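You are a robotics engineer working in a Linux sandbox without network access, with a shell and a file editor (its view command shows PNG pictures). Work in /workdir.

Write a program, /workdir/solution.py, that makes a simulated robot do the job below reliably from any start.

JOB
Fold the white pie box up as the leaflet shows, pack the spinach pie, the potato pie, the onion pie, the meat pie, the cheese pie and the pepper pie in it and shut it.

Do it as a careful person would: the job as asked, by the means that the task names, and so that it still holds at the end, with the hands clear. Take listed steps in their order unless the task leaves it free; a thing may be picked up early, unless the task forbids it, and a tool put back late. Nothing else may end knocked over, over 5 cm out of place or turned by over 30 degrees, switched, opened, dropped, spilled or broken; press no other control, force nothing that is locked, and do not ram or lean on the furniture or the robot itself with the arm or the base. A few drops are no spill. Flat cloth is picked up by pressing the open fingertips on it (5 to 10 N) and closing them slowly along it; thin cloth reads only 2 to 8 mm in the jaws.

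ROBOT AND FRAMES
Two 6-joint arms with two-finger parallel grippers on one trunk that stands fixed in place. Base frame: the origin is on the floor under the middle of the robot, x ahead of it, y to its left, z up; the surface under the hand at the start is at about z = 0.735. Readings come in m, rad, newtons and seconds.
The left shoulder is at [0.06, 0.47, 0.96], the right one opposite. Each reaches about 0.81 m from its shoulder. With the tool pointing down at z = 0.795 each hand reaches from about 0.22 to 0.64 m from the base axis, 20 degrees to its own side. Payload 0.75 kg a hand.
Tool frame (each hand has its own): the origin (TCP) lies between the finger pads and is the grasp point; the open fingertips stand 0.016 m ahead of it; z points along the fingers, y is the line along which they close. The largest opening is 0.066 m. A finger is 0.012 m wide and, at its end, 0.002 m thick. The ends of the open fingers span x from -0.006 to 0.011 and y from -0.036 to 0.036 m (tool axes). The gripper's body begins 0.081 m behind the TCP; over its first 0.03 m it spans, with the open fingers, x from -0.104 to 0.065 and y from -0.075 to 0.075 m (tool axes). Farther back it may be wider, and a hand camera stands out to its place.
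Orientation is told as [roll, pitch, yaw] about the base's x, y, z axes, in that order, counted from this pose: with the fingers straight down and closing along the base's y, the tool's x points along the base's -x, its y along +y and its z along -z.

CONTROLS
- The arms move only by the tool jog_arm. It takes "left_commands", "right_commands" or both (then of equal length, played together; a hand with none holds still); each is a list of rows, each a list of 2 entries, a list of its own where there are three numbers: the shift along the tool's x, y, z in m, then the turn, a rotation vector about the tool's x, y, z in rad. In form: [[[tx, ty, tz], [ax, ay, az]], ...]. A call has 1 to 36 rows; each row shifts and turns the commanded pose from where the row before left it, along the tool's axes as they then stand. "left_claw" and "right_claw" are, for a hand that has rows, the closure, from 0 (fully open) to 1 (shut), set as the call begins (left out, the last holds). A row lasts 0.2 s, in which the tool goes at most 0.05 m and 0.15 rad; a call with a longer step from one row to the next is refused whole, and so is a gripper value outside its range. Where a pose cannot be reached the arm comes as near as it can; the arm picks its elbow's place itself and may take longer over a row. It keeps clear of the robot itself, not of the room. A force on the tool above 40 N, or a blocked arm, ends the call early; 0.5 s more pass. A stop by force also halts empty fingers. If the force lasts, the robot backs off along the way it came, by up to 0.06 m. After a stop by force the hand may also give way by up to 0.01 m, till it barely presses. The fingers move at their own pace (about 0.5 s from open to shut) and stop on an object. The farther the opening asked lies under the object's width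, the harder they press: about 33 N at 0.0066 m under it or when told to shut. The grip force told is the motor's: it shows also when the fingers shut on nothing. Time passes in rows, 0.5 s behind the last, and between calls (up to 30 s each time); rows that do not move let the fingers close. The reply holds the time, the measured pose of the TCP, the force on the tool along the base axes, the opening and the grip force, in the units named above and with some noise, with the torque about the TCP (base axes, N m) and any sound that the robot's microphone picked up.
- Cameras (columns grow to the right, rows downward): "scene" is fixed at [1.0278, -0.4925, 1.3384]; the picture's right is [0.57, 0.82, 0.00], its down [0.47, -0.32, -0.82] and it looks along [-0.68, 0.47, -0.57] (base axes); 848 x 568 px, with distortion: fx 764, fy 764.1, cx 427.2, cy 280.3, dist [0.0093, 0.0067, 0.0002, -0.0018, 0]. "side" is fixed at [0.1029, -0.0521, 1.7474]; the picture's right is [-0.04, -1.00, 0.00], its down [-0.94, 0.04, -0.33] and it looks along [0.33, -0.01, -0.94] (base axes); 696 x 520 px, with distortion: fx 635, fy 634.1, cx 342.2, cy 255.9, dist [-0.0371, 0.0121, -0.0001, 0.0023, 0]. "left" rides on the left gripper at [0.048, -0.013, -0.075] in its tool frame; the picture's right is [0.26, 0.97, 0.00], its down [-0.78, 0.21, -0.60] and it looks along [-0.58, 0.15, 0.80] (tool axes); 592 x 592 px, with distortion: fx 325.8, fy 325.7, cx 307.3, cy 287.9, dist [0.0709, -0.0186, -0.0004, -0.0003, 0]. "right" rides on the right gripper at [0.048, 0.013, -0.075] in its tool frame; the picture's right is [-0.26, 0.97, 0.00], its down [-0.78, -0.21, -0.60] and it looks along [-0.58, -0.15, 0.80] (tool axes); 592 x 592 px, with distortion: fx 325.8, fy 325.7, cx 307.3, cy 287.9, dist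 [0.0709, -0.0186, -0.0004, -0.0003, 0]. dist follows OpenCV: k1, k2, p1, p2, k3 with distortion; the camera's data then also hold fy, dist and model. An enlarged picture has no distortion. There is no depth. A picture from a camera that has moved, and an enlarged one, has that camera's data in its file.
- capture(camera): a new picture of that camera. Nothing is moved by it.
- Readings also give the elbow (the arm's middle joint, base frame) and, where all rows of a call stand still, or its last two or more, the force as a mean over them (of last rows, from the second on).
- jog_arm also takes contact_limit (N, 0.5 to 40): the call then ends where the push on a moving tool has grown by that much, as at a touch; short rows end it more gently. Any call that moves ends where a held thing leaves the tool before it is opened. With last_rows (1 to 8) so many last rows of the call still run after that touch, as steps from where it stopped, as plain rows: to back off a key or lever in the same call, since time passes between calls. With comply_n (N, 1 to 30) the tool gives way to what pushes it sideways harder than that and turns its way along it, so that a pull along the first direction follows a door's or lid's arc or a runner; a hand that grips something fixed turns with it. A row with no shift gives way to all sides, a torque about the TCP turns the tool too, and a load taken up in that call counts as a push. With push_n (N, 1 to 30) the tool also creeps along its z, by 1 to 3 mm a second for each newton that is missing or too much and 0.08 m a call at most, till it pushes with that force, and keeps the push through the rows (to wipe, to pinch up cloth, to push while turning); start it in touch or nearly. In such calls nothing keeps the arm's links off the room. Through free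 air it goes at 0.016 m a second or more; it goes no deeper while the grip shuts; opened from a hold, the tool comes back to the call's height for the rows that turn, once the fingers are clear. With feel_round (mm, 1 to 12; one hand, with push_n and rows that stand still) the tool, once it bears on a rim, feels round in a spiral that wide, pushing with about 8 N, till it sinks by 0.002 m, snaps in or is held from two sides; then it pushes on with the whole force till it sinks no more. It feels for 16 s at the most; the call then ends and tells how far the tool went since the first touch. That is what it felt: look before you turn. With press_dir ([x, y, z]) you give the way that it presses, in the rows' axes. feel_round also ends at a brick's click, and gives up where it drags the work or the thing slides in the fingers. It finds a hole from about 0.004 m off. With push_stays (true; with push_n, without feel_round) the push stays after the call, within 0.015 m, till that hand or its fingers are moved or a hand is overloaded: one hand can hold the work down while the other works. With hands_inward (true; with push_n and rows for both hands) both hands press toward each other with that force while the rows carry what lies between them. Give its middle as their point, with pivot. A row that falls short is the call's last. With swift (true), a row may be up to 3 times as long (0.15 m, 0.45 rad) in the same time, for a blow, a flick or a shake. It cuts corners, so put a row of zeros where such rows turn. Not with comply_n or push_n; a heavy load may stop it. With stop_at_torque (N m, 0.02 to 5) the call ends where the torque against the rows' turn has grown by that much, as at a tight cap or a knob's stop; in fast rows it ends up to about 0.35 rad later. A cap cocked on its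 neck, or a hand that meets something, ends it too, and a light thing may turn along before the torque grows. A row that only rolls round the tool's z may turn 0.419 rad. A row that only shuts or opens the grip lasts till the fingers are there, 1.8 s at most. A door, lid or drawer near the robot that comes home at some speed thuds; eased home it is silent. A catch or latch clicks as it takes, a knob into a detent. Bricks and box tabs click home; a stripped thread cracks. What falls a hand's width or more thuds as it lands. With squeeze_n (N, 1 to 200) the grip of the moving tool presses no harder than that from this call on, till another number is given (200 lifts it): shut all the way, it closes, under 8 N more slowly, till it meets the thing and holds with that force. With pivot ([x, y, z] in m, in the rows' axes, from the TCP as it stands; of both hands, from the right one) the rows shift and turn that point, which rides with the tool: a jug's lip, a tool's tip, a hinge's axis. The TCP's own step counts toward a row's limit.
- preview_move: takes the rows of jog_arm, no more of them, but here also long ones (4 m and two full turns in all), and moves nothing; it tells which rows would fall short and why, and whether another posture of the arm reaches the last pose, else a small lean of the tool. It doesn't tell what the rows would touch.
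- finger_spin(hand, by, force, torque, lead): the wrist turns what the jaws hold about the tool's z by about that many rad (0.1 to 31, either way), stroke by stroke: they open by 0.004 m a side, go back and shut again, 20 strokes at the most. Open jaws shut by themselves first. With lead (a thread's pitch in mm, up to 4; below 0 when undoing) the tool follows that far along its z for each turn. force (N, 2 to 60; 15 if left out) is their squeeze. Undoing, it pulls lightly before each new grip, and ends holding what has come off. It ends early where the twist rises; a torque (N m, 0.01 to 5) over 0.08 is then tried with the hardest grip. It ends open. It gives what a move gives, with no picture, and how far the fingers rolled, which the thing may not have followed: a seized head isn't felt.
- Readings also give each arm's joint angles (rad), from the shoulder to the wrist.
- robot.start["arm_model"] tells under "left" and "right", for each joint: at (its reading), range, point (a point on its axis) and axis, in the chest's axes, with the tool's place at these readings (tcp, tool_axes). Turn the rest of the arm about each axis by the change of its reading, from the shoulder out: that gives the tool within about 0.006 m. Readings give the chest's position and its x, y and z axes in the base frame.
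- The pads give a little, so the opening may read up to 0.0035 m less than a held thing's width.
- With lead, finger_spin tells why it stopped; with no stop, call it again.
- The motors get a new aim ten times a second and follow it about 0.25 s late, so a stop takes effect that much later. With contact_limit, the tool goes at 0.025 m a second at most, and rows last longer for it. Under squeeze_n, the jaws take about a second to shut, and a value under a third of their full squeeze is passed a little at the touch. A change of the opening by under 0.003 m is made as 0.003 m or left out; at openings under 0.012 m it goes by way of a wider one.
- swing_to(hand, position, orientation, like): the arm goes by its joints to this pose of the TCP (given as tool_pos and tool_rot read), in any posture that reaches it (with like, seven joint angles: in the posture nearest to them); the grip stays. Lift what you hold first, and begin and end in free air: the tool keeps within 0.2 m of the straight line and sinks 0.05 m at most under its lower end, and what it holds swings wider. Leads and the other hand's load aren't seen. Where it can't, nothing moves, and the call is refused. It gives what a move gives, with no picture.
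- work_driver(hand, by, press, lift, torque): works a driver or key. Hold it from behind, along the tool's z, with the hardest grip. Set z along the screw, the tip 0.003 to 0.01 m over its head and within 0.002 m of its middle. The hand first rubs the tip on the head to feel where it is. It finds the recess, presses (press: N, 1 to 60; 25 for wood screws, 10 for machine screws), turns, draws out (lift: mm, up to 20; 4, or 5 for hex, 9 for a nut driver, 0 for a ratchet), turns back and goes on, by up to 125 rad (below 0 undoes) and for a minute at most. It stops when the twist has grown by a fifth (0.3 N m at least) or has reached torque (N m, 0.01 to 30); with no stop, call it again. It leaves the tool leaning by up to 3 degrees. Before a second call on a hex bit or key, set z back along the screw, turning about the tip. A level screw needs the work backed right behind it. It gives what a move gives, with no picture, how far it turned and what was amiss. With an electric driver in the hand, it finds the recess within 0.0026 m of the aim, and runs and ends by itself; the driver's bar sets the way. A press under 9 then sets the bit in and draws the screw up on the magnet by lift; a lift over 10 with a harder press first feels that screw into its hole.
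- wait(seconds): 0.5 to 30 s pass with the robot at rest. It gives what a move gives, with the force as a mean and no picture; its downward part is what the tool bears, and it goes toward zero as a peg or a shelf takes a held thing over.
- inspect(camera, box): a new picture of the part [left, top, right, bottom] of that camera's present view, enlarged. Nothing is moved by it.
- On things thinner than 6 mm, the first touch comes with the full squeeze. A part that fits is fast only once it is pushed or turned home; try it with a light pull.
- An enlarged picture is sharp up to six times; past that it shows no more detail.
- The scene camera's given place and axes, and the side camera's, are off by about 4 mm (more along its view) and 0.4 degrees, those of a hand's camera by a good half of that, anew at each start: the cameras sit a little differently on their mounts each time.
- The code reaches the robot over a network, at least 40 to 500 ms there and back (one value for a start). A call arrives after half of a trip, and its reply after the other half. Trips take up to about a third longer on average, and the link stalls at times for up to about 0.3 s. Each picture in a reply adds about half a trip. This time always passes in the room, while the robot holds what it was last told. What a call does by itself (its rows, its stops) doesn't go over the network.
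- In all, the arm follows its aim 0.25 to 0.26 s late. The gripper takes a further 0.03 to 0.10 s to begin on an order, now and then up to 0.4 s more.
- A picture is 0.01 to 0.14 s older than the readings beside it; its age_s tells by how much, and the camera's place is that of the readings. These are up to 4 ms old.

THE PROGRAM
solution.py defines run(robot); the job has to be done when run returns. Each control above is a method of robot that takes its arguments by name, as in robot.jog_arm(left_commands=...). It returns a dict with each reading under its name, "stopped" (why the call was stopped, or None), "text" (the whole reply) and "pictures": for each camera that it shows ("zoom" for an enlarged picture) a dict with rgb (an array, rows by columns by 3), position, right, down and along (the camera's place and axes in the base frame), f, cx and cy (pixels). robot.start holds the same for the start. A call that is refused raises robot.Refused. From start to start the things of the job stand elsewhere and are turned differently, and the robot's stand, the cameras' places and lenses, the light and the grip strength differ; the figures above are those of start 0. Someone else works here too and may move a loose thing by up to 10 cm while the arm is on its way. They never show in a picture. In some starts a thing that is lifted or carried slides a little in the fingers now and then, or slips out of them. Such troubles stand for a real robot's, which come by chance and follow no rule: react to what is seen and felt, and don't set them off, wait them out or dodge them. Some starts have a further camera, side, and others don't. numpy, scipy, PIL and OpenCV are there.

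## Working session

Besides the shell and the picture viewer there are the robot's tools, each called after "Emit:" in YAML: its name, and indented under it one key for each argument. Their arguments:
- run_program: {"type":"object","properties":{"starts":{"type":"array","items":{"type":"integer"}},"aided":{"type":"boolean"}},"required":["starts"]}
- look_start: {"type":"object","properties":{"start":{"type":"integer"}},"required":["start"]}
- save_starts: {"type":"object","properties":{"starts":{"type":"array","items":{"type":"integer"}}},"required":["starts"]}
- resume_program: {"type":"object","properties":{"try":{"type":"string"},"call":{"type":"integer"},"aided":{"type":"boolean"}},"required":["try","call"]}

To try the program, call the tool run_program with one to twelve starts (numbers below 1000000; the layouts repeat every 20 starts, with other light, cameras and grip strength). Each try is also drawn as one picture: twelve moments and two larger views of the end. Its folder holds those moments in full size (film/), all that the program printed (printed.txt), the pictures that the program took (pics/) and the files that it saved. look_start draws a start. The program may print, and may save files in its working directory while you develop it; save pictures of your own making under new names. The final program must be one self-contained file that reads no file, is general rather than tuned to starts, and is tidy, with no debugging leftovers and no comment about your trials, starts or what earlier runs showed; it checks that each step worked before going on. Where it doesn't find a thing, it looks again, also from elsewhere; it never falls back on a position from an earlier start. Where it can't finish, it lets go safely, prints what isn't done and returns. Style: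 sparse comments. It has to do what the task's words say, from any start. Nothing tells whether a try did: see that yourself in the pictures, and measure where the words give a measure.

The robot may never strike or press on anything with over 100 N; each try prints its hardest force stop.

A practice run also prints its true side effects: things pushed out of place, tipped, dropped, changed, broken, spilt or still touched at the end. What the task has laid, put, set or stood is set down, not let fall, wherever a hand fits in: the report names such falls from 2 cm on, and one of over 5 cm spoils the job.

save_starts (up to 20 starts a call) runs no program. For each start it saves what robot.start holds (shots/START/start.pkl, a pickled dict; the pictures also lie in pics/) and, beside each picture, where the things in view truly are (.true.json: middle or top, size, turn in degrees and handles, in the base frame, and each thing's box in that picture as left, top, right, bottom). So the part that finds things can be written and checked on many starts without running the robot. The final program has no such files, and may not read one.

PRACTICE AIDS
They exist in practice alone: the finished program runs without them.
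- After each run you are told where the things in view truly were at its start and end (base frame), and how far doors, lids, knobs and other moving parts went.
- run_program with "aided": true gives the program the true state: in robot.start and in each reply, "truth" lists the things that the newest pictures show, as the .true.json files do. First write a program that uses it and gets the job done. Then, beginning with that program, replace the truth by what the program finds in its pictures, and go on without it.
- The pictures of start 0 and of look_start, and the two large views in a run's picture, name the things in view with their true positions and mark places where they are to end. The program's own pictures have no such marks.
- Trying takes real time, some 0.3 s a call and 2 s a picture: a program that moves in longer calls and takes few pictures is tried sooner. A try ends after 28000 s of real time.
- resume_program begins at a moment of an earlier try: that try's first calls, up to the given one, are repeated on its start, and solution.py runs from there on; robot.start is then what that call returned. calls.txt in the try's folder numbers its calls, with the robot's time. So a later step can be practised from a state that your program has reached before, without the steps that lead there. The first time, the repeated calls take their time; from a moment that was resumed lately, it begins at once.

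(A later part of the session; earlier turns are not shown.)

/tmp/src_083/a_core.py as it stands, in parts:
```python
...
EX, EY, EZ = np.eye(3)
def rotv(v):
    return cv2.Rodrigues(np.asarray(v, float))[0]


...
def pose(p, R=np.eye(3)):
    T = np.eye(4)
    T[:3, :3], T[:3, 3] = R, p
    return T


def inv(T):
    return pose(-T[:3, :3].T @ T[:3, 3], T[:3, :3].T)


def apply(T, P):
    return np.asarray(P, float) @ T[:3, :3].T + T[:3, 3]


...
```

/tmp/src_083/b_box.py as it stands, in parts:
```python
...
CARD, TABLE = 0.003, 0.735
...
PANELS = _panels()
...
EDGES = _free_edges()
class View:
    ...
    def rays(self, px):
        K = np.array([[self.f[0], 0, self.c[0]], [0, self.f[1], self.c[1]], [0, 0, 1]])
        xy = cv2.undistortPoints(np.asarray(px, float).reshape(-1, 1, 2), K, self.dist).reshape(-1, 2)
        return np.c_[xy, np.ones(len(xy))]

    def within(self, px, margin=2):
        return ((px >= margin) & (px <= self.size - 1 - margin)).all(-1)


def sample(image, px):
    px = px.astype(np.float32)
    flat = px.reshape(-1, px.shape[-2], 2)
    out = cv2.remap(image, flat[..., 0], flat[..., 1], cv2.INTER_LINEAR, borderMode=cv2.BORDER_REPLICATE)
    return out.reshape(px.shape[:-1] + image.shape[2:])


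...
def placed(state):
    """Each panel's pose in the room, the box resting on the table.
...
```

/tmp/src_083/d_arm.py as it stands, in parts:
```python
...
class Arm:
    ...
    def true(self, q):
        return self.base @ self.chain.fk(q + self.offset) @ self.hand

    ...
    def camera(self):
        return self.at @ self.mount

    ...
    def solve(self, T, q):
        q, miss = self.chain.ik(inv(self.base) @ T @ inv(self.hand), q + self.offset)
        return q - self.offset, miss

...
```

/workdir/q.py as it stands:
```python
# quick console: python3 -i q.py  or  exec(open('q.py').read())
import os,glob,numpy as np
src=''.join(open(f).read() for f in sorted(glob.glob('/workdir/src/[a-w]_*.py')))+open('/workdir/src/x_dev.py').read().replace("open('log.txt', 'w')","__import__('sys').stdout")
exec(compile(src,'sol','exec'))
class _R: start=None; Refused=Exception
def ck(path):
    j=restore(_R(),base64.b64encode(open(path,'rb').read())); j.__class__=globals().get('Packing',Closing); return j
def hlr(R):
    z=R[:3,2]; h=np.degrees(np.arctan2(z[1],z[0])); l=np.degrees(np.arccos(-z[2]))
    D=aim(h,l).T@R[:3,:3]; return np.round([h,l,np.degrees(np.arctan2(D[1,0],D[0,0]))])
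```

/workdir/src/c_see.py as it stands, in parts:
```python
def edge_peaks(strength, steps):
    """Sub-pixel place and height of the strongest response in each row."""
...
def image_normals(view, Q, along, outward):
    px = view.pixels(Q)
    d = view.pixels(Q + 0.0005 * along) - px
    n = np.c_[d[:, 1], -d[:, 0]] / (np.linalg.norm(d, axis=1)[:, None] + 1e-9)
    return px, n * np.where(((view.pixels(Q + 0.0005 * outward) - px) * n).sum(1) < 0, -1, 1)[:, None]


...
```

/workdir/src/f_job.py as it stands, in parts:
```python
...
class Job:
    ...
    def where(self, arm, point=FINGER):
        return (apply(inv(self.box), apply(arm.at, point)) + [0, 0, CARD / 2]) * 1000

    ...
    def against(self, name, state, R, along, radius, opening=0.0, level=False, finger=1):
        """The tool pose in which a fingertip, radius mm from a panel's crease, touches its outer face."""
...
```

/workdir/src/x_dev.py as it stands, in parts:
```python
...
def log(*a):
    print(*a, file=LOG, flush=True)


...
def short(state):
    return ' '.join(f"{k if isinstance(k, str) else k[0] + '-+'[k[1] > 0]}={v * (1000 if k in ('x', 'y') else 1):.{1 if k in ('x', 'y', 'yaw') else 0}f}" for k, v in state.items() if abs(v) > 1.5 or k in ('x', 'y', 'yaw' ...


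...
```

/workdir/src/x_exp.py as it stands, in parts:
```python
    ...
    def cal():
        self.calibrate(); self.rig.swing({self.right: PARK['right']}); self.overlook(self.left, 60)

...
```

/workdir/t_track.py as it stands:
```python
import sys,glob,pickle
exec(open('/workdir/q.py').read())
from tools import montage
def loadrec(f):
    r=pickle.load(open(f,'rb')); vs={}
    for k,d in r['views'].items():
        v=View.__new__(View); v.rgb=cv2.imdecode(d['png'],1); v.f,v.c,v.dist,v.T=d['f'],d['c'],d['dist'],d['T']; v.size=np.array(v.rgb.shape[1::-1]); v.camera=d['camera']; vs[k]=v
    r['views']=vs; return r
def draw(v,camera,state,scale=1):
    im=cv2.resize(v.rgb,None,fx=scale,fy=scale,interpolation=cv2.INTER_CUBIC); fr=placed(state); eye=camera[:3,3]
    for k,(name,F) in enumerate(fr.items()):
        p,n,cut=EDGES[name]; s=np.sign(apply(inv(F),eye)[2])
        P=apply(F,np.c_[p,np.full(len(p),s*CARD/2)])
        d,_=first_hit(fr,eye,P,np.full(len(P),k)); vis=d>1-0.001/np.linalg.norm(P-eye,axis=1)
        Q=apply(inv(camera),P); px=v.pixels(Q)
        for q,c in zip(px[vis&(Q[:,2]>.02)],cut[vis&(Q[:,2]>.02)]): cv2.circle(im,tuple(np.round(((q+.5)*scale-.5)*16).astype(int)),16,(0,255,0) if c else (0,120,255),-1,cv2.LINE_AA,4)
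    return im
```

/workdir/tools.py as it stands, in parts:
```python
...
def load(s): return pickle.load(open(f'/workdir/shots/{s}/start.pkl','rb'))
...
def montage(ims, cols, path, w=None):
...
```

View /workdir/pics/m1.png

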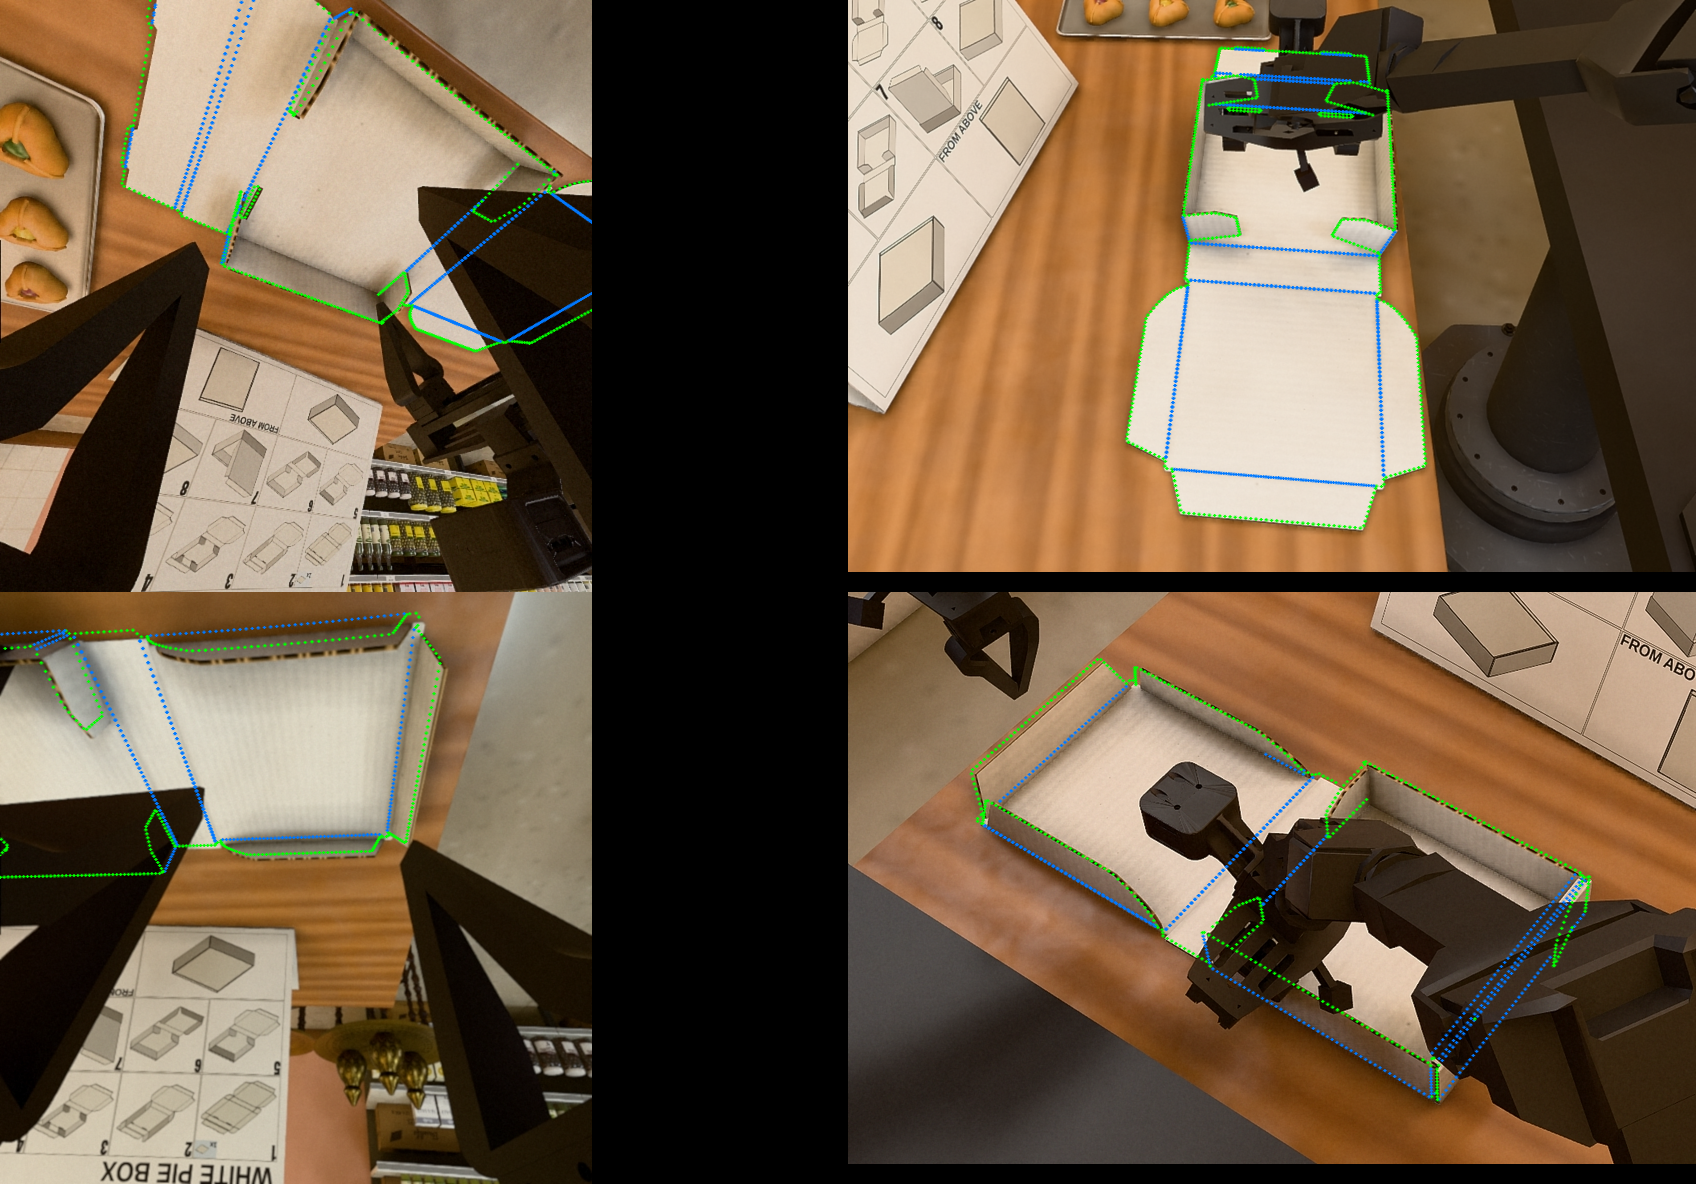

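```bash
cd /workdir && cat > src/c_track.py <<'E'


def _prisms():
    """Each panel as planes (normals, offsets), and which of them are white rather than cut."""
    out = {}
    for name, (_, _, outline) in PANELS.items():
        edge = np.roll(outline, -1, 0) - outline
        sides = np.c_[edge[:, 1], -edge[:, 0]] / np.linalg.norm(edge, axis=1)[:, None]
        _, normals, cut = EDGES[name]
        white = [cut[normals @ n > 0.9999].mean() < 0.5 if (normals @ n > 0.9999).any() else False for n in sides]
        out[name] = (np.vstack([np.c_[sides, np.zeros(len(sides))], EZ, -EZ]),
                     np.r_[(outline * sides).sum(1), CARD / 2, CARD / 2], np.r_[white, True, True])
    return out


PRISMS = _prisms()
RIM_PANEL = np.concatenate([np.full(2 * len(p), k) for k, (p, _, _) in enumerate(EDGES.values())])
RIM_POINT = np.vstack([np.c_[p, np.full(len(p), z)] for p, _, _ in EDGES.values() for z in (-CARD / 2, CARD / 2)])
RIM_ALONG = np.vstack([np.c_[-n[:, 1], n[:, 0], np.zeros(len(n))] for _, n, _ in EDGES.values() for _ in range(2)])
POSE_KEYS = ('x', 'y', 'yaw', 'roll', 'pitch', 'rise')
FOLDS = [name for name in PANELS if name != 'floor']


def carried_by(name):
    """A panel and all that hang on it."""
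    return [name] + [child for other in FOLDS if PANELS[other][0] == name for child in carried_by(other)]


def cast(frames, rays):
    """For rays from the frames' origin: how far each goes to the card, and whether it meets a white face."""
    depth, white = np.full(len(rays), np.inf), np.zeros(len(rays), bool)
    for name, F in frames.items():
        normals, offsets, faces = PRISMS[name]
        normals = normals @ F[:3, :3].T
        slope = normals @ rays.T + 1e-12
        t = (offsets + normals @ F[:3, 3])[:, None] / slope
        entries = np.where(slope < 0, t, -np.inf)
        entry = entries.max(0)
        hit = (entry > 0) & (entry < depth) & (entry < np.where(slope > 0, t, np.inf).min(0))
        depth[hit], white[hit] = entry[hit], faces[entries[:, hit].argmax(0)]
    return depth, white


class Sight:
    """A picture made ready for matching; slack is how far its camera may be off, in m and in rad."""

    def __init__(self, view, camera, slack):
        self.view, self.camera, self.slack = view, camera, np.repeat(slack, 3)
        rgb = cv2.GaussianBlur(view.rgb.astype(np.float32), (0, 0), 0.9)
        self.whiteness = np.log(rgb[..., 2] + 8) - 0.5 * np.log(rgb[..., 0] + 8)
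        dark = (rgb.max(2) < 0.31 * np.percentile(rgb[..., 0], 90)).astype(np.uint8)
        hands = cv2.dilate(cv2.morphologyEx(dark, cv2.MORPH_OPEN, np.ones((9, 9))), np.ones((9, 9)))
        self.clear = np.pad(1 - hands[4:-4, 4:-4], 4).astype(np.float32)

    def rims(self, frames, among=None):
        """Rim points with white card to one side only: their numbers, pixels, normals out of the white, and weights."""
        view, I = self.view, inv(self.camera)
        frames = {name: I @ F for name, F in frames.items()}
        index = np.arange(len(RIM_PANEL)) if among is None else among
        F = np.array(list(frames.values()))[RIM_PANEL[index]]
        Q = np.einsum('nij,nj->ni', F[:, :3, :3], RIM_POINT[index]) + F[:, :3, 3]
        along = np.einsum('nij,nj->ni', F[:, :3, :3], RIM_ALONG[index])
        keep = view.within(view.pixels(Q), -20) & (Q[:, 2] > 0.03)
        keep[keep] = cast(frames, Q[keep])[0] > 1 - 0.0008 / Q[keep, 2]
        index, Q, along = index[keep], Q[keep], along[keep]
        aside = np.cross(Q, along)
        aside *= (1.5 * Q[:, 2] / view.f[0] / (np.linalg.norm(aside, axis=1) + 1e-9))[:, None]
        side = cast(frames, Q - aside)[1].astype(int) - cast(frames, Q + aside)[1]
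        index, Q, along, aside = (a[side != 0] for a in (index, Q, along, aside * side[:, None]))
        px, n = image_normals(view, Q, along, aside / np.linalg.norm(aside, axis=1)[:, None])
        return index, px, n, np.minimum(np.linalg.norm(view.pixels(Q + 0.004 * along) - px, axis=1) / 4, 1)

    def profiles(self, px, n, reach):
        """Along each normal, pixel by pixel: by how much the whiteness drops, and whether the place is in view."""
        if not len(px):
            return np.zeros((2, 0, 2 * reach + 1))
        spots = px[:, None] + np.arange(-reach - 1.5, reach + 2)[:, None] * n[:, None]
        values = sample(self.whiteness, spots)
        clear = sample(self.clear, (spots[:, 1:-2] + spots[:, 2:-1]) / 2)
        return (values[:, :-3] - values[:, 3:]) * clear, clear

    def pixels(self, frames, index, nudge=np.zeros(6)):
        F = np.array(list(frames.values()))[RIM_PANEL[index]]
        P = np.einsum('nij,nj->ni', F[:, :3, :3], RIM_POINT[index]) + F[:, :3, 3]
        return self.view.pixels(apply(inv(self.camera @ pose(nudge[:3], rotv(nudge[3:]))), P))


def merit(drop, clear, blur):
    """How much each place of a profile speaks for an edge there or within blur pixels, and how much against."""
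    strength = np.clip(drop / 0.2, 0, 1).astype(np.float32)
    if blur and len(strength):
        strength = cv2.blur(cv2.dilate(strength, np.ones((1, blur // 2 * 2 + 1))), (blur // 2 * 2 + 1, 1))
    return (strength - 0.4) * clear


class Match:
    """Fits the state of the box to its rims in several pictures; spread says how far each value may be off."""

    def __init__(self, sights, state, spread):
        self.sights, self.spread = sights, spread
        self.prior = {key: state.get(key, 0.0) for key in (*POSE_KEYS, *FOLDS)}
        self.state = dict(self.prior)
        self.nudges = [np.zeros(6) for _ in sights]

    def linearised(self, keys):
        """For each picture its rims, and by how many pixels they move for one spread of each value."""
        frames = placed(self.state)
        steps = [0.01 if self.state[key] >= 0 else -0.01 for key in keys]
        moved = [placed({**self.state, key: self.state[key] + step * self.spread[key]}) for key, step in zip(keys, steps)]
        for sight in self.sights:
            index, px, n, weight = sight.rims(frames)
            J = np.array([((sight.pixels(other, index) - px) * n).sum(1) / step for other, step in zip(moved, steps)])
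            yield sight, index, px, n, weight, J.T

    def shift(self, keys, x):
        for key, value in zip(keys, x):
            self.state[key] += value * self.spread[key]

    def offsets(self, keys):
        return np.array([(self.state[key] - self.prior[key]) / self.spread[key] for key in keys])

    def search_pose(self, keys):
        rng = np.random.default_rng(0)
        for scale in (1.0, 0.5, 0.25):
            trials = np.vstack([np.zeros(len(keys)), rng.normal(0, scale, (1200, len(keys)))])
            score = -((trials + self.offsets(keys)) ** 2).sum(1)
            for sight, _, px, n, weight, J in self.linearised(keys):
                if len(px):
                    usual = scale * np.sqrt((J ** 2).sum(1).mean())
                    reach = int(min(3 * usual, 120)) + 4
                    table = merit(*sight.profiles(px, n, reach), int(usual / 3) + 3)
                    at = np.clip(np.rint(J @ trials.T).astype(int) + reach, 0, 2 * reach)
                    score += weight @ np.take_along_axis(table, at, 1)
            self.shift(keys, trials[score.argmax()])

    def search_fold(self, name):
        among = np.flatnonzero(np.isin(RIM_PANEL, [list(PANELS).index(k) for k in carried_by(name)]))
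        step = 1.5 if name in ('back', 'lid') else 3
        angles = self.prior[name] + np.arange(-2.5 * self.spread[name], 2.5 * self.spread[name] + 0.1, step)
        angles = angles[(angles > -15) & (angles < 130)]
        scores = []
        for angle in angles:
            frames, score = placed({**self.state, name: angle}), -0.5 * ((angle - self.prior[name]) / self.spread[name]) ** 2
            for sight in self.sights:
                _, px, n, weight = sight.rims(frames, among)
                score += weight @ merit(*sight.profiles(px, n, 4), 4)[:, 4]
            scores.append(score)
        self.state[name] = angles[np.argmax(scores)]

    def refine(self, reaches):
        keys = list(self.spread)
        size = len(keys) + 6 * len(self.sights)
        for reach in reaches:
            A, b, w, self.seen = [], [], [], []
            for k, (sight, index, px, n, weight, J) in enumerate(self.linearised(keys)):
                drop, clear = sight.profiles(px, n, reach + 1)
                at, height = edge_peaks(drop * (1 - 0.4 * np.abs(np.linspace(-1, 1, 2 * reach + 3))), np.arange(-reach - 1, reach + 2))
                found, frames = height > 0.07, placed(self.state)
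                rows = np.zeros((len(px), size))
                rows[:, :len(keys)] = J
                for i, e in enumerate(np.diag(sight.slack)):
                    rows[:, len(keys) + 6 * k + i] = ((sight.pixels(frames, index, 0.01 * e) - px) * n).sum(1) * 100
                A.append(rows[found]), b.append(at[found]), w.append((weight * np.minimum(height / 0.2, 1))[found])
                self.seen.append((index, weight * clear[:, reach + 1], found & (np.abs(at) < 2)))
            A, b, w = np.vstack(A), np.concatenate(b), np.concatenate(w) * 0.25
            start, x = np.concatenate([self.offsets(keys)] + self.nudges), np.zeros(size)
            for scale in (reach, reach / 2, reach / 3, reach / 4):
                W = w / (1 + ((A @ x - b) / max(scale, 0.8)) ** 2) ** 2
                H = A.T @ (A * W[:, None]) + np.eye(size)
                x = np.linalg.solve(H, A.T @ (W * b) - start)
            self.shift(keys, x)
            for sight, nudge, d in zip(self.sights, self.nudges, x[len(keys):].reshape(-1, 6)):
                nudge += d
                sight.camera = sight.camera @ pose(d[:3] * sight.slack[:3], rotv(d[3:] * sight.slack[3:]))
        self.doubt = {key: s * self.spread[key] for key, s in zip(keys, np.sqrt(np.diag(np.linalg.inv(H))))}

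    def support(self, names=PANELS):
        """How many rim points of these panels should show, and which share of them does."""
        wanted = [list(PANELS).index(name) for name in names]
        index, weight, found = (np.concatenate(part) for part in zip(*self.seen))
        weight = weight * np.isin(RIM_PANEL[index], wanted)
        return weight.sum(), weight @ found / (weight.sum() + 1e-9)

    def fit(self):
        self.search_pose([key for key in POSE_KEYS if key in self.spread])
        loose = [name for name in FOLDS if self.spread.get(name, 0) > 5]
        if loose:
            self.refine((4,))
        for name in loose:
            self.search_fold(name)
        self.refine((7, 5, 4, 3))
        return self
E
cat >> t_track.py <<'E'
def drawm(sight,state):
    im=sight.view.rgb.copy(); im[sight.clear<.5]=im[sight.clear<.5]//2+np.array([0,0,60],np.uint8)
    i,px,n,w=sight.rims(placed(state)); d,c=sight.profiles(px,n,2)
    for q,ok,cl in zip(px,d.max(1,initial=0)>.07,c[:,2]):
        if cl>.5: cv2.circle(im,tuple(np.round(q*16).astype(int)),20,(0,255,0) if ok else (255,0,255),-1,cv2.LINE_AA,4)
    return im
BASE={'x':.006,'y':.006,'yaw':1.5,'roll':.5,'pitch':1.5,'rise':.0005,**{k:2 for k in FOLDS}}
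def calibrate(run):
    r=loadrec(sorted(glob.glob(run+'/rec*'))[0]); out={}
    for cam in ('scene','side'):
        if cam in r['views']:
            v=r['views'][cam]; s=Sight(v,v.T,(.004,.007)); m=Match([s],r['state'],{'x':.008,'y':.008,'yaw':1}); m.search_pose(['x','y','yaw']); m.refine((7,4))
            B=placed(m.state)['floor']; s.camera=placed(r['state'])['floor']@inv(B)@s.camera
            m=Match([s],r['state'],{'x':1e-5}); m.refine((4,3,3)); out[cam]=s.camera@inv(v.T); print(cam,m.support(),(s.camera[:3,3]-v.T[:3,3])*1000)
    return out
def sights(r,cal,use):
    return [Sight(v,v.camera if k not in cal else cal[k]@v.T,(.0005,.001) if k==r['arm'] else (.002,.003)) for k,v in r['views'].items() if k in use or k==r['arm']]
E
cat > t_ev.py <<'E'
exec(open('/workdir/t_track.py').read())
import time
run=sys.argv[1]; use=sys.argv[2].split(','); cal=calibrate(run); rng=np.random.default_rng(1)
for f in sorted(glob.glob(run+'/rec*')):
    r=loadrec(f); true={**r['state'],**r['true']}; spread=dict(BASE); st=dict(r['state'])
    if abs(st.get('roll',0))>10 or abs(st.get('pitch',0))>10: spread.update(x=.012,y=.006,roll=3,pitch=2,yaw=2,rise=.003)
    for k in FOLDS:
        if st.get(k,0)>20: spread[k]=(15 if k in('back','lip') or k[0]=='wing' else 7 if k[0] in('side','ear','heel') else 4)
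    t=time.time(); m=Match(sights(r,cal,use),st,spread).fit(); t=time.time()-t
    err={k:m.state[k]-true.get(k,0) for k in m.state}
    print(r['n'],r['arm'][0],r['tag'][:16],'%.1fs %d %.2f'%(t,*m.support()),short({k:(v if k in POSE_KEYS or abs(v)>2.5 else 0) for k,v in err.items()}))
E
python3 t_ev.py runs/084_start21 scene
```

```text
scene (np.float64(708.0553238251708), np.float64(0.9999999999985876)) [ 1.1 -3.6 -3.8]
side (np.float64(592.7306759486227), np.float64(0.9520373135568845)) [14.9  0.9 -3.2]
36 l over 0.2s 910 0.99 x=9.6 y=2.4 yaw=0.2
56 r take ('side', 1) 0.2s 574 0.90 x=10.4 y=-1.2 yaw=0.0 lip=3
74 r take ('side', -1 0.3s 814 0.99 x=13.0 y=1.6 yaw=0.2 side+=-3
94 l over 0.3s 818 0.96 x=8.7 y=1.4 yaw=-0.2
119 l over 0.4s 849 0.96 x=8.3 y=1.0 yaw=-0.1
147 r over 0.5s 949 0.95 x=9.0 y=-1.2 yaw=0.2
153 l take ('side', -1 0.4s 843 0.97 x=8.9 y=1.1 yaw=0.3
162 r take inner 0.5s 734 0.95 x=8.8 y=-2.3 yaw=0.1 heel-=-3
190 l pinched 0.4s 606 0.94 x=9.4 y=1.1 yaw=-0.1 ear+=-9 ear-=4
213 l over 0.5s 944 0.97 x=10.0 y=0.9 yaw=0.3 inner=4 ear-=-9
220 r take ('side', -1 0.4s 777 0.97 x=10.0 y=1.2 yaw=0.2 ear+=-5 ear-=-7
230 l take ('wing', -1 0.4s 762 0.97 x=10.5 y=0.7 yaw=0.0 top=-3
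244 l take ('wing', 1) 0.5s 614 0.98 x=12.3 y=1.5 yaw=0.0
258 l take lip 0.6s 718 0.96 x=10.8 y=0.8 yaw=-0.1 top=-3 wing+=3 wing-=-5
273 l over 0.7s 731 0.97 x=9.8 y=0.7 yaw=0.2 lip=-5 ear+=-5 wing+=-3 ear-=-7
278 l flap 0.7s 720 0.96 x=8.9 y=1.6 yaw=0.1 top=-3 lip=20 ear-=-5
296 l over 0.7s 720 0.97 x=9.8 y=1.7 yaw=0.2 front=3 lip=-5 ear+=-5 wing+=-3 ear-=-7
301 l flap 0.7s 535 0.98 x=9.7 y=1.3 yaw=0.2 lip=-5 ear+=-4 ear-=-6
319 l over 0.7s 728 0.97 x=9.8 y=1.0 yaw=0.0 lip=-5 wing+=-50 ear-=-7
324 l flap 0.7s 509 0.97 x=7.1 y=0.3 yaw=0.0 lip=-4 ear+=-5
340 l over 0.7s 724 0.96 x=9.8 y=1.8 yaw=0.2 lip=-4 ear+=-5 ear-=-7
360 l lifted 0.9s 703 0.97 x=9.6 y=2.3 yaw=0.2 lip=3 wing-=-32
376 r over 1.0s 1028 0.97 x=10.6 y=-3.6 yaw=0.0 back=-15 lid=3 ear+=-5 ear-=-6
391 r carrying 0.9s 721 0.98 x=9.8 y=-1.8 yaw=-0.1 back=-14 ear-=-9
473 r carrying 0.9s 775 0.91 x=10.2 y=1.5 yaw=0.2 ear+=-7
484 r over 1.0s 1072 0.96 x=9.6 y=0.4 yaw=0.1 ear+=-5 ear-=-3
```

```bash
cd /workdir && cat > t_ev.py <<'E'
exec(open('/workdir/t_track.py').read())
import time,collections
from multiprocessing import Pool
use=sys.argv[2].split(',')
def spread_for(st):
    spread=dict(BASE)
    if abs(st.get('roll',0))>10 or abs(st.get('pitch',0))>10: spread.update(x=.012,y=.006,roll=3,pitch=2,yaw=2,rise=.003)
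    for k in FOLDS:
        if st.get(k,0)>20: spread[k]=(15 if k in('back','lip') or k[0]=='wing' else 7 if k[0] in('side','ear','heel') else 4)
        if st.get('inner',0)>60 and k[0]=='ear': spread[k]=1
    return spread
def one(run):
    import io,contextlib
    with contextlib.redirect_stdout(io.StringIO()): cal=calibrate(run)
    out=[]
    for f in sorted(glob.glob(run+'/rec*')):
        r=loadrec(f); st=dict(r['state']); m=Match(sights(r,cal,use),st,spread_for(st)).fit()
        out.append((run,r['n'],r['tag'],r['true'],m.state,m.doubt,m.support(),{k:m.support([k]) for k in FOLDS},st))
    return out
res=sum(Pool(2).map(one,sorted(glob.glob(sys.argv[1]))),[]); pickle.dump(res,open('/tmp/ev.pkl','wb'))
E_=collections.defaultdict(list); off={}
for run,n,tag,true,est,doubt,sup,sups,st in res:
    off.setdefault(run,{k:est[k]-true[k] for k in('x','y','yaw')})
    for k,v in true.items():
        e=est[k]-v-off[run].get(k,0); e*=1000 if k in('x','y','rise') else 1
        if k in POSE_KEYS or v>20: E_[k,0 if k in POSE_KEYS else int(v>75)].append(e)
        if abs(e)>(4 if k in POSE_KEYS else 7): print(run[-7:],n,tag[:18],k,'true',round(v,2),'err %.1f doubt %.1f'%(e,doubt[k]*(1000 if k in('x','y','rise') else 1)),'sup %d %.2f'%(sups.get(k,sup)))
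for k,e in E_.items(): print(k,len(e),'med %.1f sd %.1f'%(np.median(e),1.48*np.median(np.abs(e-np.median(e)))),end=' | ')
print(); print('support',np.percentile([r[6][1] for r in res],[0,5,50])*100); print({k[-2:]:short(v) for k,v in off.items()})
E
OMP_NUM_THREADS=1 python3 t_ev.py 'runs/084_*' scene
```

```text
start21 162 take inner y true 0.09 err -4.7 doubt 1.1 sup 734 0.95
start21 190 pinched ('ear', 1) true 89.7 err -12.0 doubt 1.0 sup 8 0.88
start21 278 flap lip true 57.5 err 19.8 doubt 0.7 sup 85 0.92
start21 376 over y true -0.0 err -6.0 doubt 0.7 sup 1016 0.97
start21 391 carrying y true -0.01 err -4.2 doubt 0.5 sup 719 0.99
start23 162 take inner y true 0.08 err -5.0 doubt 1.0 sup 757 0.93
start23 190 pinched ('ear', 1) true 89.6 err -7.6 doubt 0.9 sup 10 1.00
start23 273 flap lip true 57.7 err 25.5 doubt 0.5 sup 82 0.95
start23 371 over y true -0.01 err -5.8 doubt 0.6 sup 967 0.97
start23 510 over ('wing', -1) true 95.4 err -14.1 doubt 0.4 sup 64 1.00
start23 510 over lip true 87.8 err -20.3 doubt 1.0 sup 34 1.00
start25 190 pinched top true 58.9 err 8.6 doubt 3.5 sup 31 1.00
start25 190 pinched inner true 120.4 err -8.4 doubt 4.0 sup 0 1.00
start25 365 lifted ('ear', 1) true 89.5 err -11.3 doubt 1.0 sup 19 0.20
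start25 381 over ('wing', 1) true 101.7 err 20.6 doubt 0.8 sup 177 0.73
start25 480 over ('wing', 1) true 101.7 err 20.2 doubt 0.8 sup 119 0.84
start25 512 over ('wing', -1) true 94.9 err -12.8 doubt 0.4 sup 65 0.89
start25 512 over lip true 88.1 err -22.0 doubt 1.3 sup 37 0.97
start27 56 take ('side', 1) y true 0.05 err 5.1 doubt 2.0 sup 752 0.89
start27 190 pinched ('ear', 1) true 89.6 err -8.0 doubt 1.0 sup 0 0.00
start27 356 lifted ('side', 1) true 88.5 err 10.7 doubt 0.5 sup 143 0.65
start27 467 carrying back true 38.0 err -10.1 doubt 1.3 sup 8 0.19
start27 467 carrying ('wing', -1) true 95.8 err -18.8 doubt 1.1 sup 29 0.42
start27 467 carrying ('wing', 1) true 101.7 err -13.7 doubt 0.9 sup 78 0.50
start27 511 over lip true 88.0 err -17.2 doubt 1.1 sup 34 1.00
start34 147 over y true 0.06 err -4.0 doubt 0.6 sup 814 0.91
start34 190 pinched top true 58.9 err 8.6 doubt 3.2 sup 28 1.00
start34 190 pinched ('ear', 1) true 90.0 err -12.8 doubt 1.0 sup 9 0.69
start34 190 pinched inner true 120.4 err -8.4 doubt 4.0 sup 0 1.00
start34 277 flap lip true 56.9 err 26.5 doubt 0.8 sup 56 0.98
start34 300 flap lip true 56.8 err 26.9 doubt 1.0 sup 35 0.94
start34 375 over y true -0.01 err -6.0 doubt 0.7 sup 1118 0.96
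('x', 0) 133 med 0.1 sd 0.9 | ('y', 0) 133 med -1.0 sd 1.3 | ('yaw', 0) 133 med 0.0 sd 0.1 | ('roll', 0) 133 med 0.1 sd 0.2 | ('pitch', 0) 133 med -0.0 sd 0.2 | ('rise', 0) 133 med 0.0 sd 0.1 | (('side', -1), 1) 94 med 0.4 sd 0.8 | (('side', 1), 1) 29 med -0.2 sd 0.4 | (('side', -1), 0) 13 med -0.1 sd 0.5 | (('heel', -1), 1) 85 med 1.0 sd 1.0 | (('heel', 1), 1) 82 med 0.7 sd 0.6 | (('ear', -1), 1) 102 med 0.0 sd 0.0 | (('ear', 1), 1) 20 med -0.0 sd 0.6 | ('front', 1) 44 med 0.9 sd 0.7 | ('top', 0) 5 med 0.4 sd 5.3 | ('inner', 1) 71 med 0.0 sd 0.1 | ('top', 1) 57 med 0.0 sd 0.1 | (('wing', -1), 0) 21 med -0.2 sd 0.7 | ('lip', 0) 31 med 0.3 sd 4.3 | (('wing', 1), 0) 11 med -0.7 sd 0.2 | ('back', 0) 5 med -0.7 sd 1.2 | (('wing', -1), 1) 15 med 0.2 sd 1.3 | (('wing', 1), 1) 11 med -1.7 sd 1.4 | ('lid', 1) 3 med 0.3 sd 3.2 | ('lip', 1) 6 med -8.1 sd 13.7 | 
support [70.3 87.  95.1]
{'21': 'x=9.6 y=2.4 yaw=0.2', '23': 'x=0.9 y=3.1 yaw=-0.2', '24': 'x=4.9 y=-3.3 yaw=-0.4', '25': 'x=5.7 y=3.8 yaw=-0.1', '27': 'x=-0.4 y=2.6 yaw=0.1', '34': 'x=8.6 y=3.9 yaw=0.5'}
```

```bash
cd /workdir && cat > t_v.py <<'E'
exec(open('/workdir/t_track.py').read())
res=pickle.load(open('/tmp/ev.pkl','rb')); ims=[]
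for a in sys.argv[2:]:
    s,n=a.split('/'); run,n,tag,true,est,*_=[r for r in res if r[0].endswith('start'+s) and r[1]==int(n)][0]
    r=loadrec(f'{run}/rec_{n:04d}.pkl'); cal=calibrate(run)
    st={**est,**{k:v for k,v in true.items() if k not in POSE_KEYS}}
    m=Match(sights(r,cal,['scene']),st,{k:v for k,v in BASE.items() if k in POSE_KEYS}); m.refine((5,3,3))
    ims+=[drawm(s,m.state if sys.argv[1]=='t' else est) for s in m.sights]
montage([cv2.resize(i,(int(i.shape[1]*480/i.shape[0]),480),interpolation=cv2.INTER_AREA) for i in ims],2,'pics/m1.png')
E
python3 t_v.py t 21/278 25/381 23/510 >/dev/null
```

```text
(no output)
```

View /workdir/pics/m1.png

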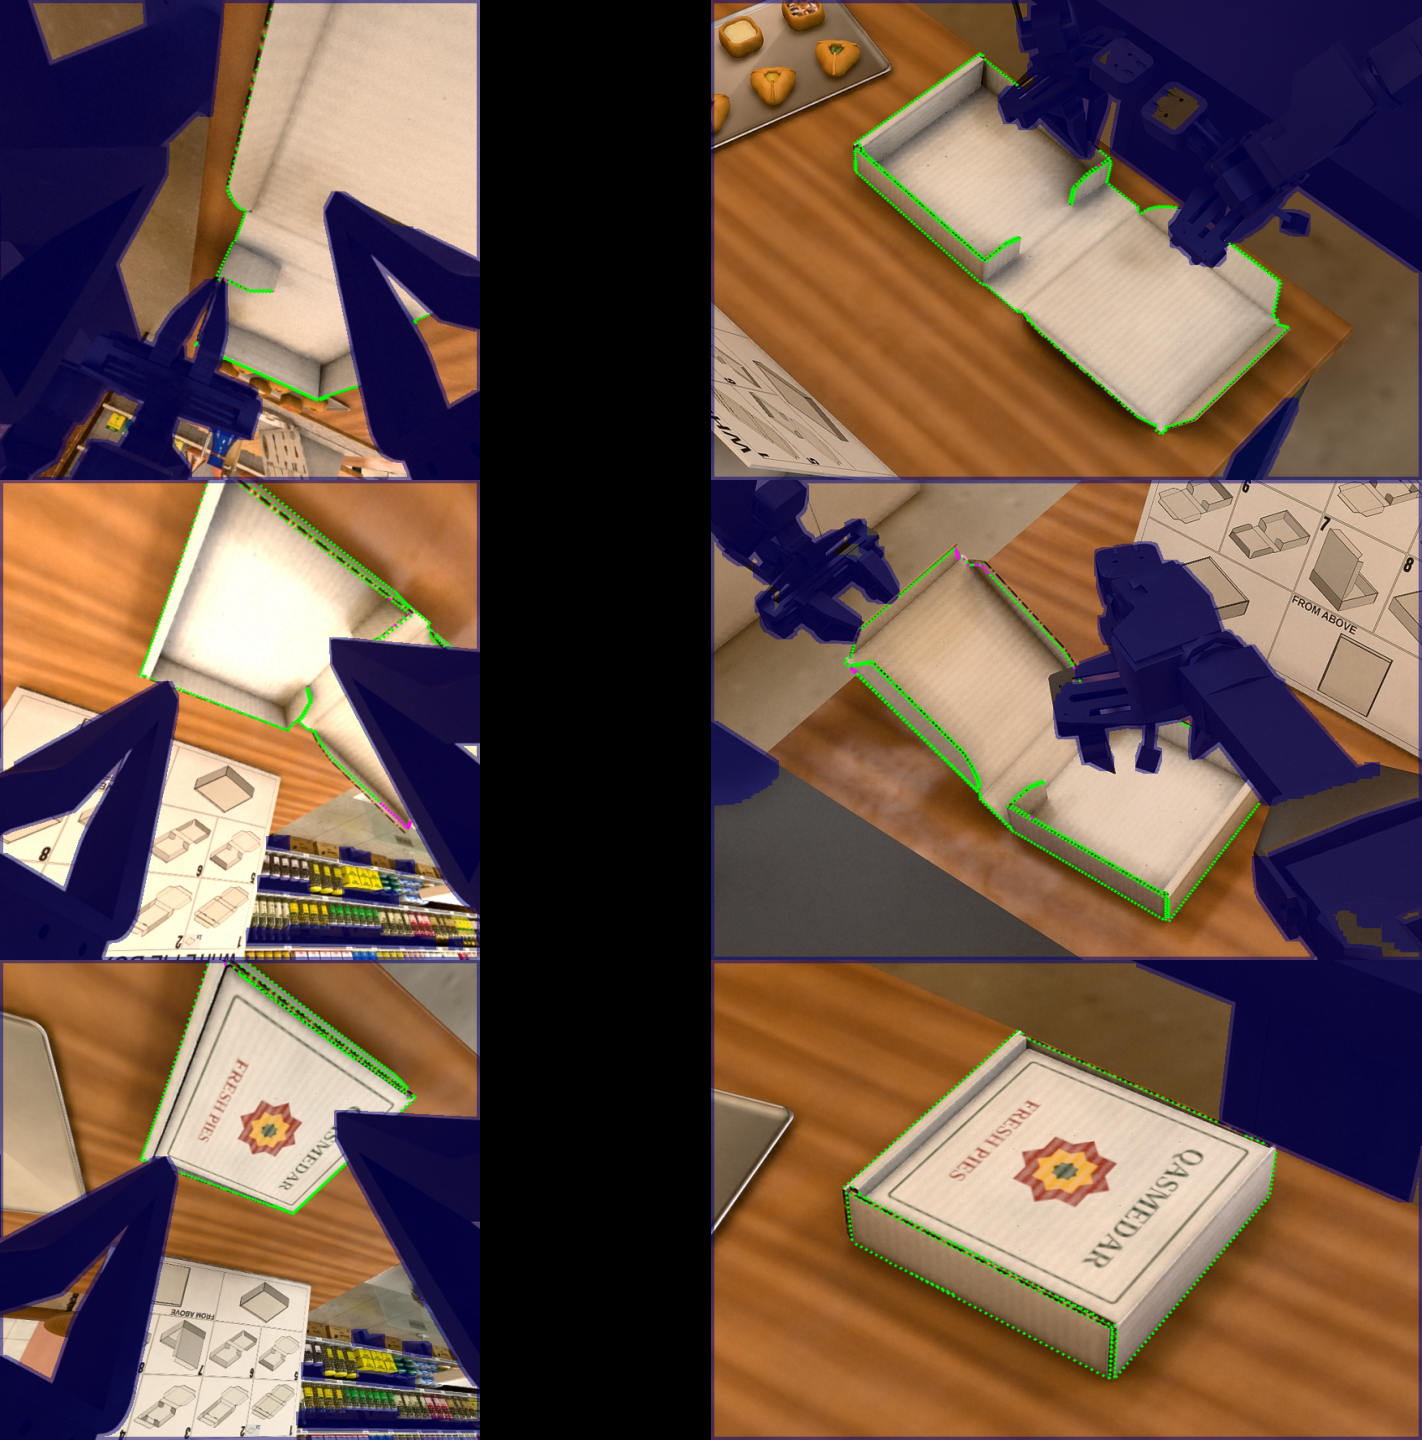

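```bash
cd /workdir && cat > t_model.py <<'E'
exec(open('/workdir/t_track.py').read())
import io,contextlib
from multiprocessing import Pool
kind=lambda k:k if isinstance(k,str) else k[0]
KINDS=list(dict.fromkeys(kind(k) for k in FOLDS)); names=list(PANELS)
RN=np.vstack([n for _,n,_ in EDGES.values() for _ in range(2)]); RC=np.concatenate([c for _,_,c in EDGES.values() for _ in range(2)])
def cls(i):
    n=RN[i]; k=kind(names[RIM_PANEL[i]])
    if not RC[i]: return 'crease'
    u=n[0]*np.sign(RIM_POINT[i,0]); return k+(' u+' if u>.9 else ' u-' if u<-.9 else ' v+' if n[1]>.9 else ' v-' if n[1]<-.9 else ' diag')
CL=[cls(i) for i in range(len(RN))]; EC=sorted(set(CL)); CL=np.array([EC.index(c) for c in CL])
PAR=[f'{k} {a}' for k in KINDS for a in ('out','z')]+EC+['thick']
def one(f):
    run=f.rsplit('/',1)[0]
    with contextlib.redirect_stdout(io.StringIO()): cal=calibrate(run)
    r=loadrec(f); res=[x for x in pickle.load(open('/tmp/ev.pkl','rb')) if x[0]==run and x[1]==r['n']][0]
    st={**r['state'],**{k:res[4][k] for k in POSE_KEYS},**{k:v for k,v in r['true'].items() if k not in POSE_KEYS}}
    sp={**{k:BASE[k] for k in POSE_KEYS},**{k:(.2 if k in r['true'] else 3) for k in FOLDS}}
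    m=Match(sights(r,cal,['scene','side']),st,sp); m.refine((5,4,3,3)); keys=list(sp); fr=placed(m.state)
    moved=[]
    for k in KINDS:
        for a in ('out','z'):
            old=dict(PANELS)
            for nme in FOLDS:
                if kind(nme)==k:
                    par,(p,ax),o=PANELS[nme]; PANELS[nme]=(par,(p+1e-4*(EZ if a=='z' else np.cross(-ax,EZ)),ax),o)
            moved.append(placed(m.state)); PANELS.update(old)
    A,b,w=[],[],[]; size=len(PAR)+len(keys)+6*len(m.sights)
    for k,(s,index,px,n,weight,J) in enumerate(m.linearised(keys)):
        if not len(px): continue
        drop,clear=s.profiles(px,n,4); at,h=edge_peaks(drop,np.arange(-4,5)); ok=(h>.15)&(np.abs(at)<3)
        R=np.zeros((len(px),size))
        for i,o in enumerate(moved): R[:,i]=((s.pixels(o,index)-px)*n).sum(1)*10
        old=RIM_POINT.copy(); RIM_POINT[:,:2]+=1e-4*RN; d=((s.pixels(fr,index)-px)*n).sum(1)*10; RIM_POINT[:]=old
        R[np.arange(len(px)),len(moved)+CL[index]]=d
        RIM_POINT[:,2]*=1+1e-4/.003; R[:,len(PAR)-1]=((s.pixels(fr,index)-px)*n).sum(1)*10; RIM_POINT[:]=old
        R[:,len(PAR):len(PAR)+len(keys)]=J
        for i,e in enumerate(np.diag(s.slack)): R[:,len(PAR)+len(keys)+6*k+i]=((s.pixels(fr,index,.01*e)-px)*n).sum(1)*100/2*2
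        A.append(R[ok]);b.append(at[ok]);w.append((weight/(1+(at/1.5)**2))[ok]*.25)
    A,b,w=np.vstack(A),np.concatenate(b),np.concatenate(w); H=A.T@(A*w[:,None]); g=A.T@(w*b); p=len(PAR)
    H[p:,p:]+=np.eye(size-p); g[p:]-=np.concatenate([m.offsets(keys)]+m.nudges); K=H[:p,p:]@np.linalg.inv(H[p:,p:])
    return H[:p,:p]-K@H[p:,:p],g[:p]-K@g[p:],np.median(np.abs(b))
out=Pool(2).map(one,sorted(glob.glob('runs/084*/rec*')))
H=sum(o[0] for o in out)+np.eye(len(PAR))*1; x=np.linalg.solve(H,sum(o[1] for o in out)); sd=np.sqrt(np.diag(np.linalg.inv(H)))
print(' | '.join(f'{p} {v:.1f}' for p,v,s in zip(PAR,x,sd) if s<.4)); print(np.mean([o[2] for o in out]))
E
OMP_NUM_THREADS=1 python3 t_model.py
```

```text
front out -0.6 | front z -0.4 | top out 0.8 | top z -0.7 | inner out 0.7 | inner z 0.2 | back out 0.4 | back z 0.4 | lid out 0.4 | lid z -0.1 | lip out 0.5 | lip z -0.3 | side out -0.1 | side z 0.0 | ear out -0.7 | ear z -0.3 | heel out 0.4 | heel z -0.3 | wing out 0.3 | wing z -0.0 | back u+ 0.2 | back v+ 1.5 | crease 0.2 | ear diag -0.5 | ear u+ 0.2 | ear u- 0.0 | ear v- -1.2 | floor u+ 0.6 | front u+ -0.0 | front v- -0.2 | heel diag 0.7 | heel u+ 0.2 | heel u- 0.3 | heel v+ 1.3 | inner diag -0.8 | inner u+ 0.2 | inner v- -1.8 | lid u+ 0.2 | lid v+ 1.1 | lip u+ 0.6 | lip v+ 1.1 | side u+ 0.2 | side v+ 1.1 | side v- -0.1 | top u+ 0.2 | wing diag 0.0 | wing u+ 0.3 | wing v+ 0.7 | wing v- 0.2 | thick -0.4
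0.34528905859119013
```

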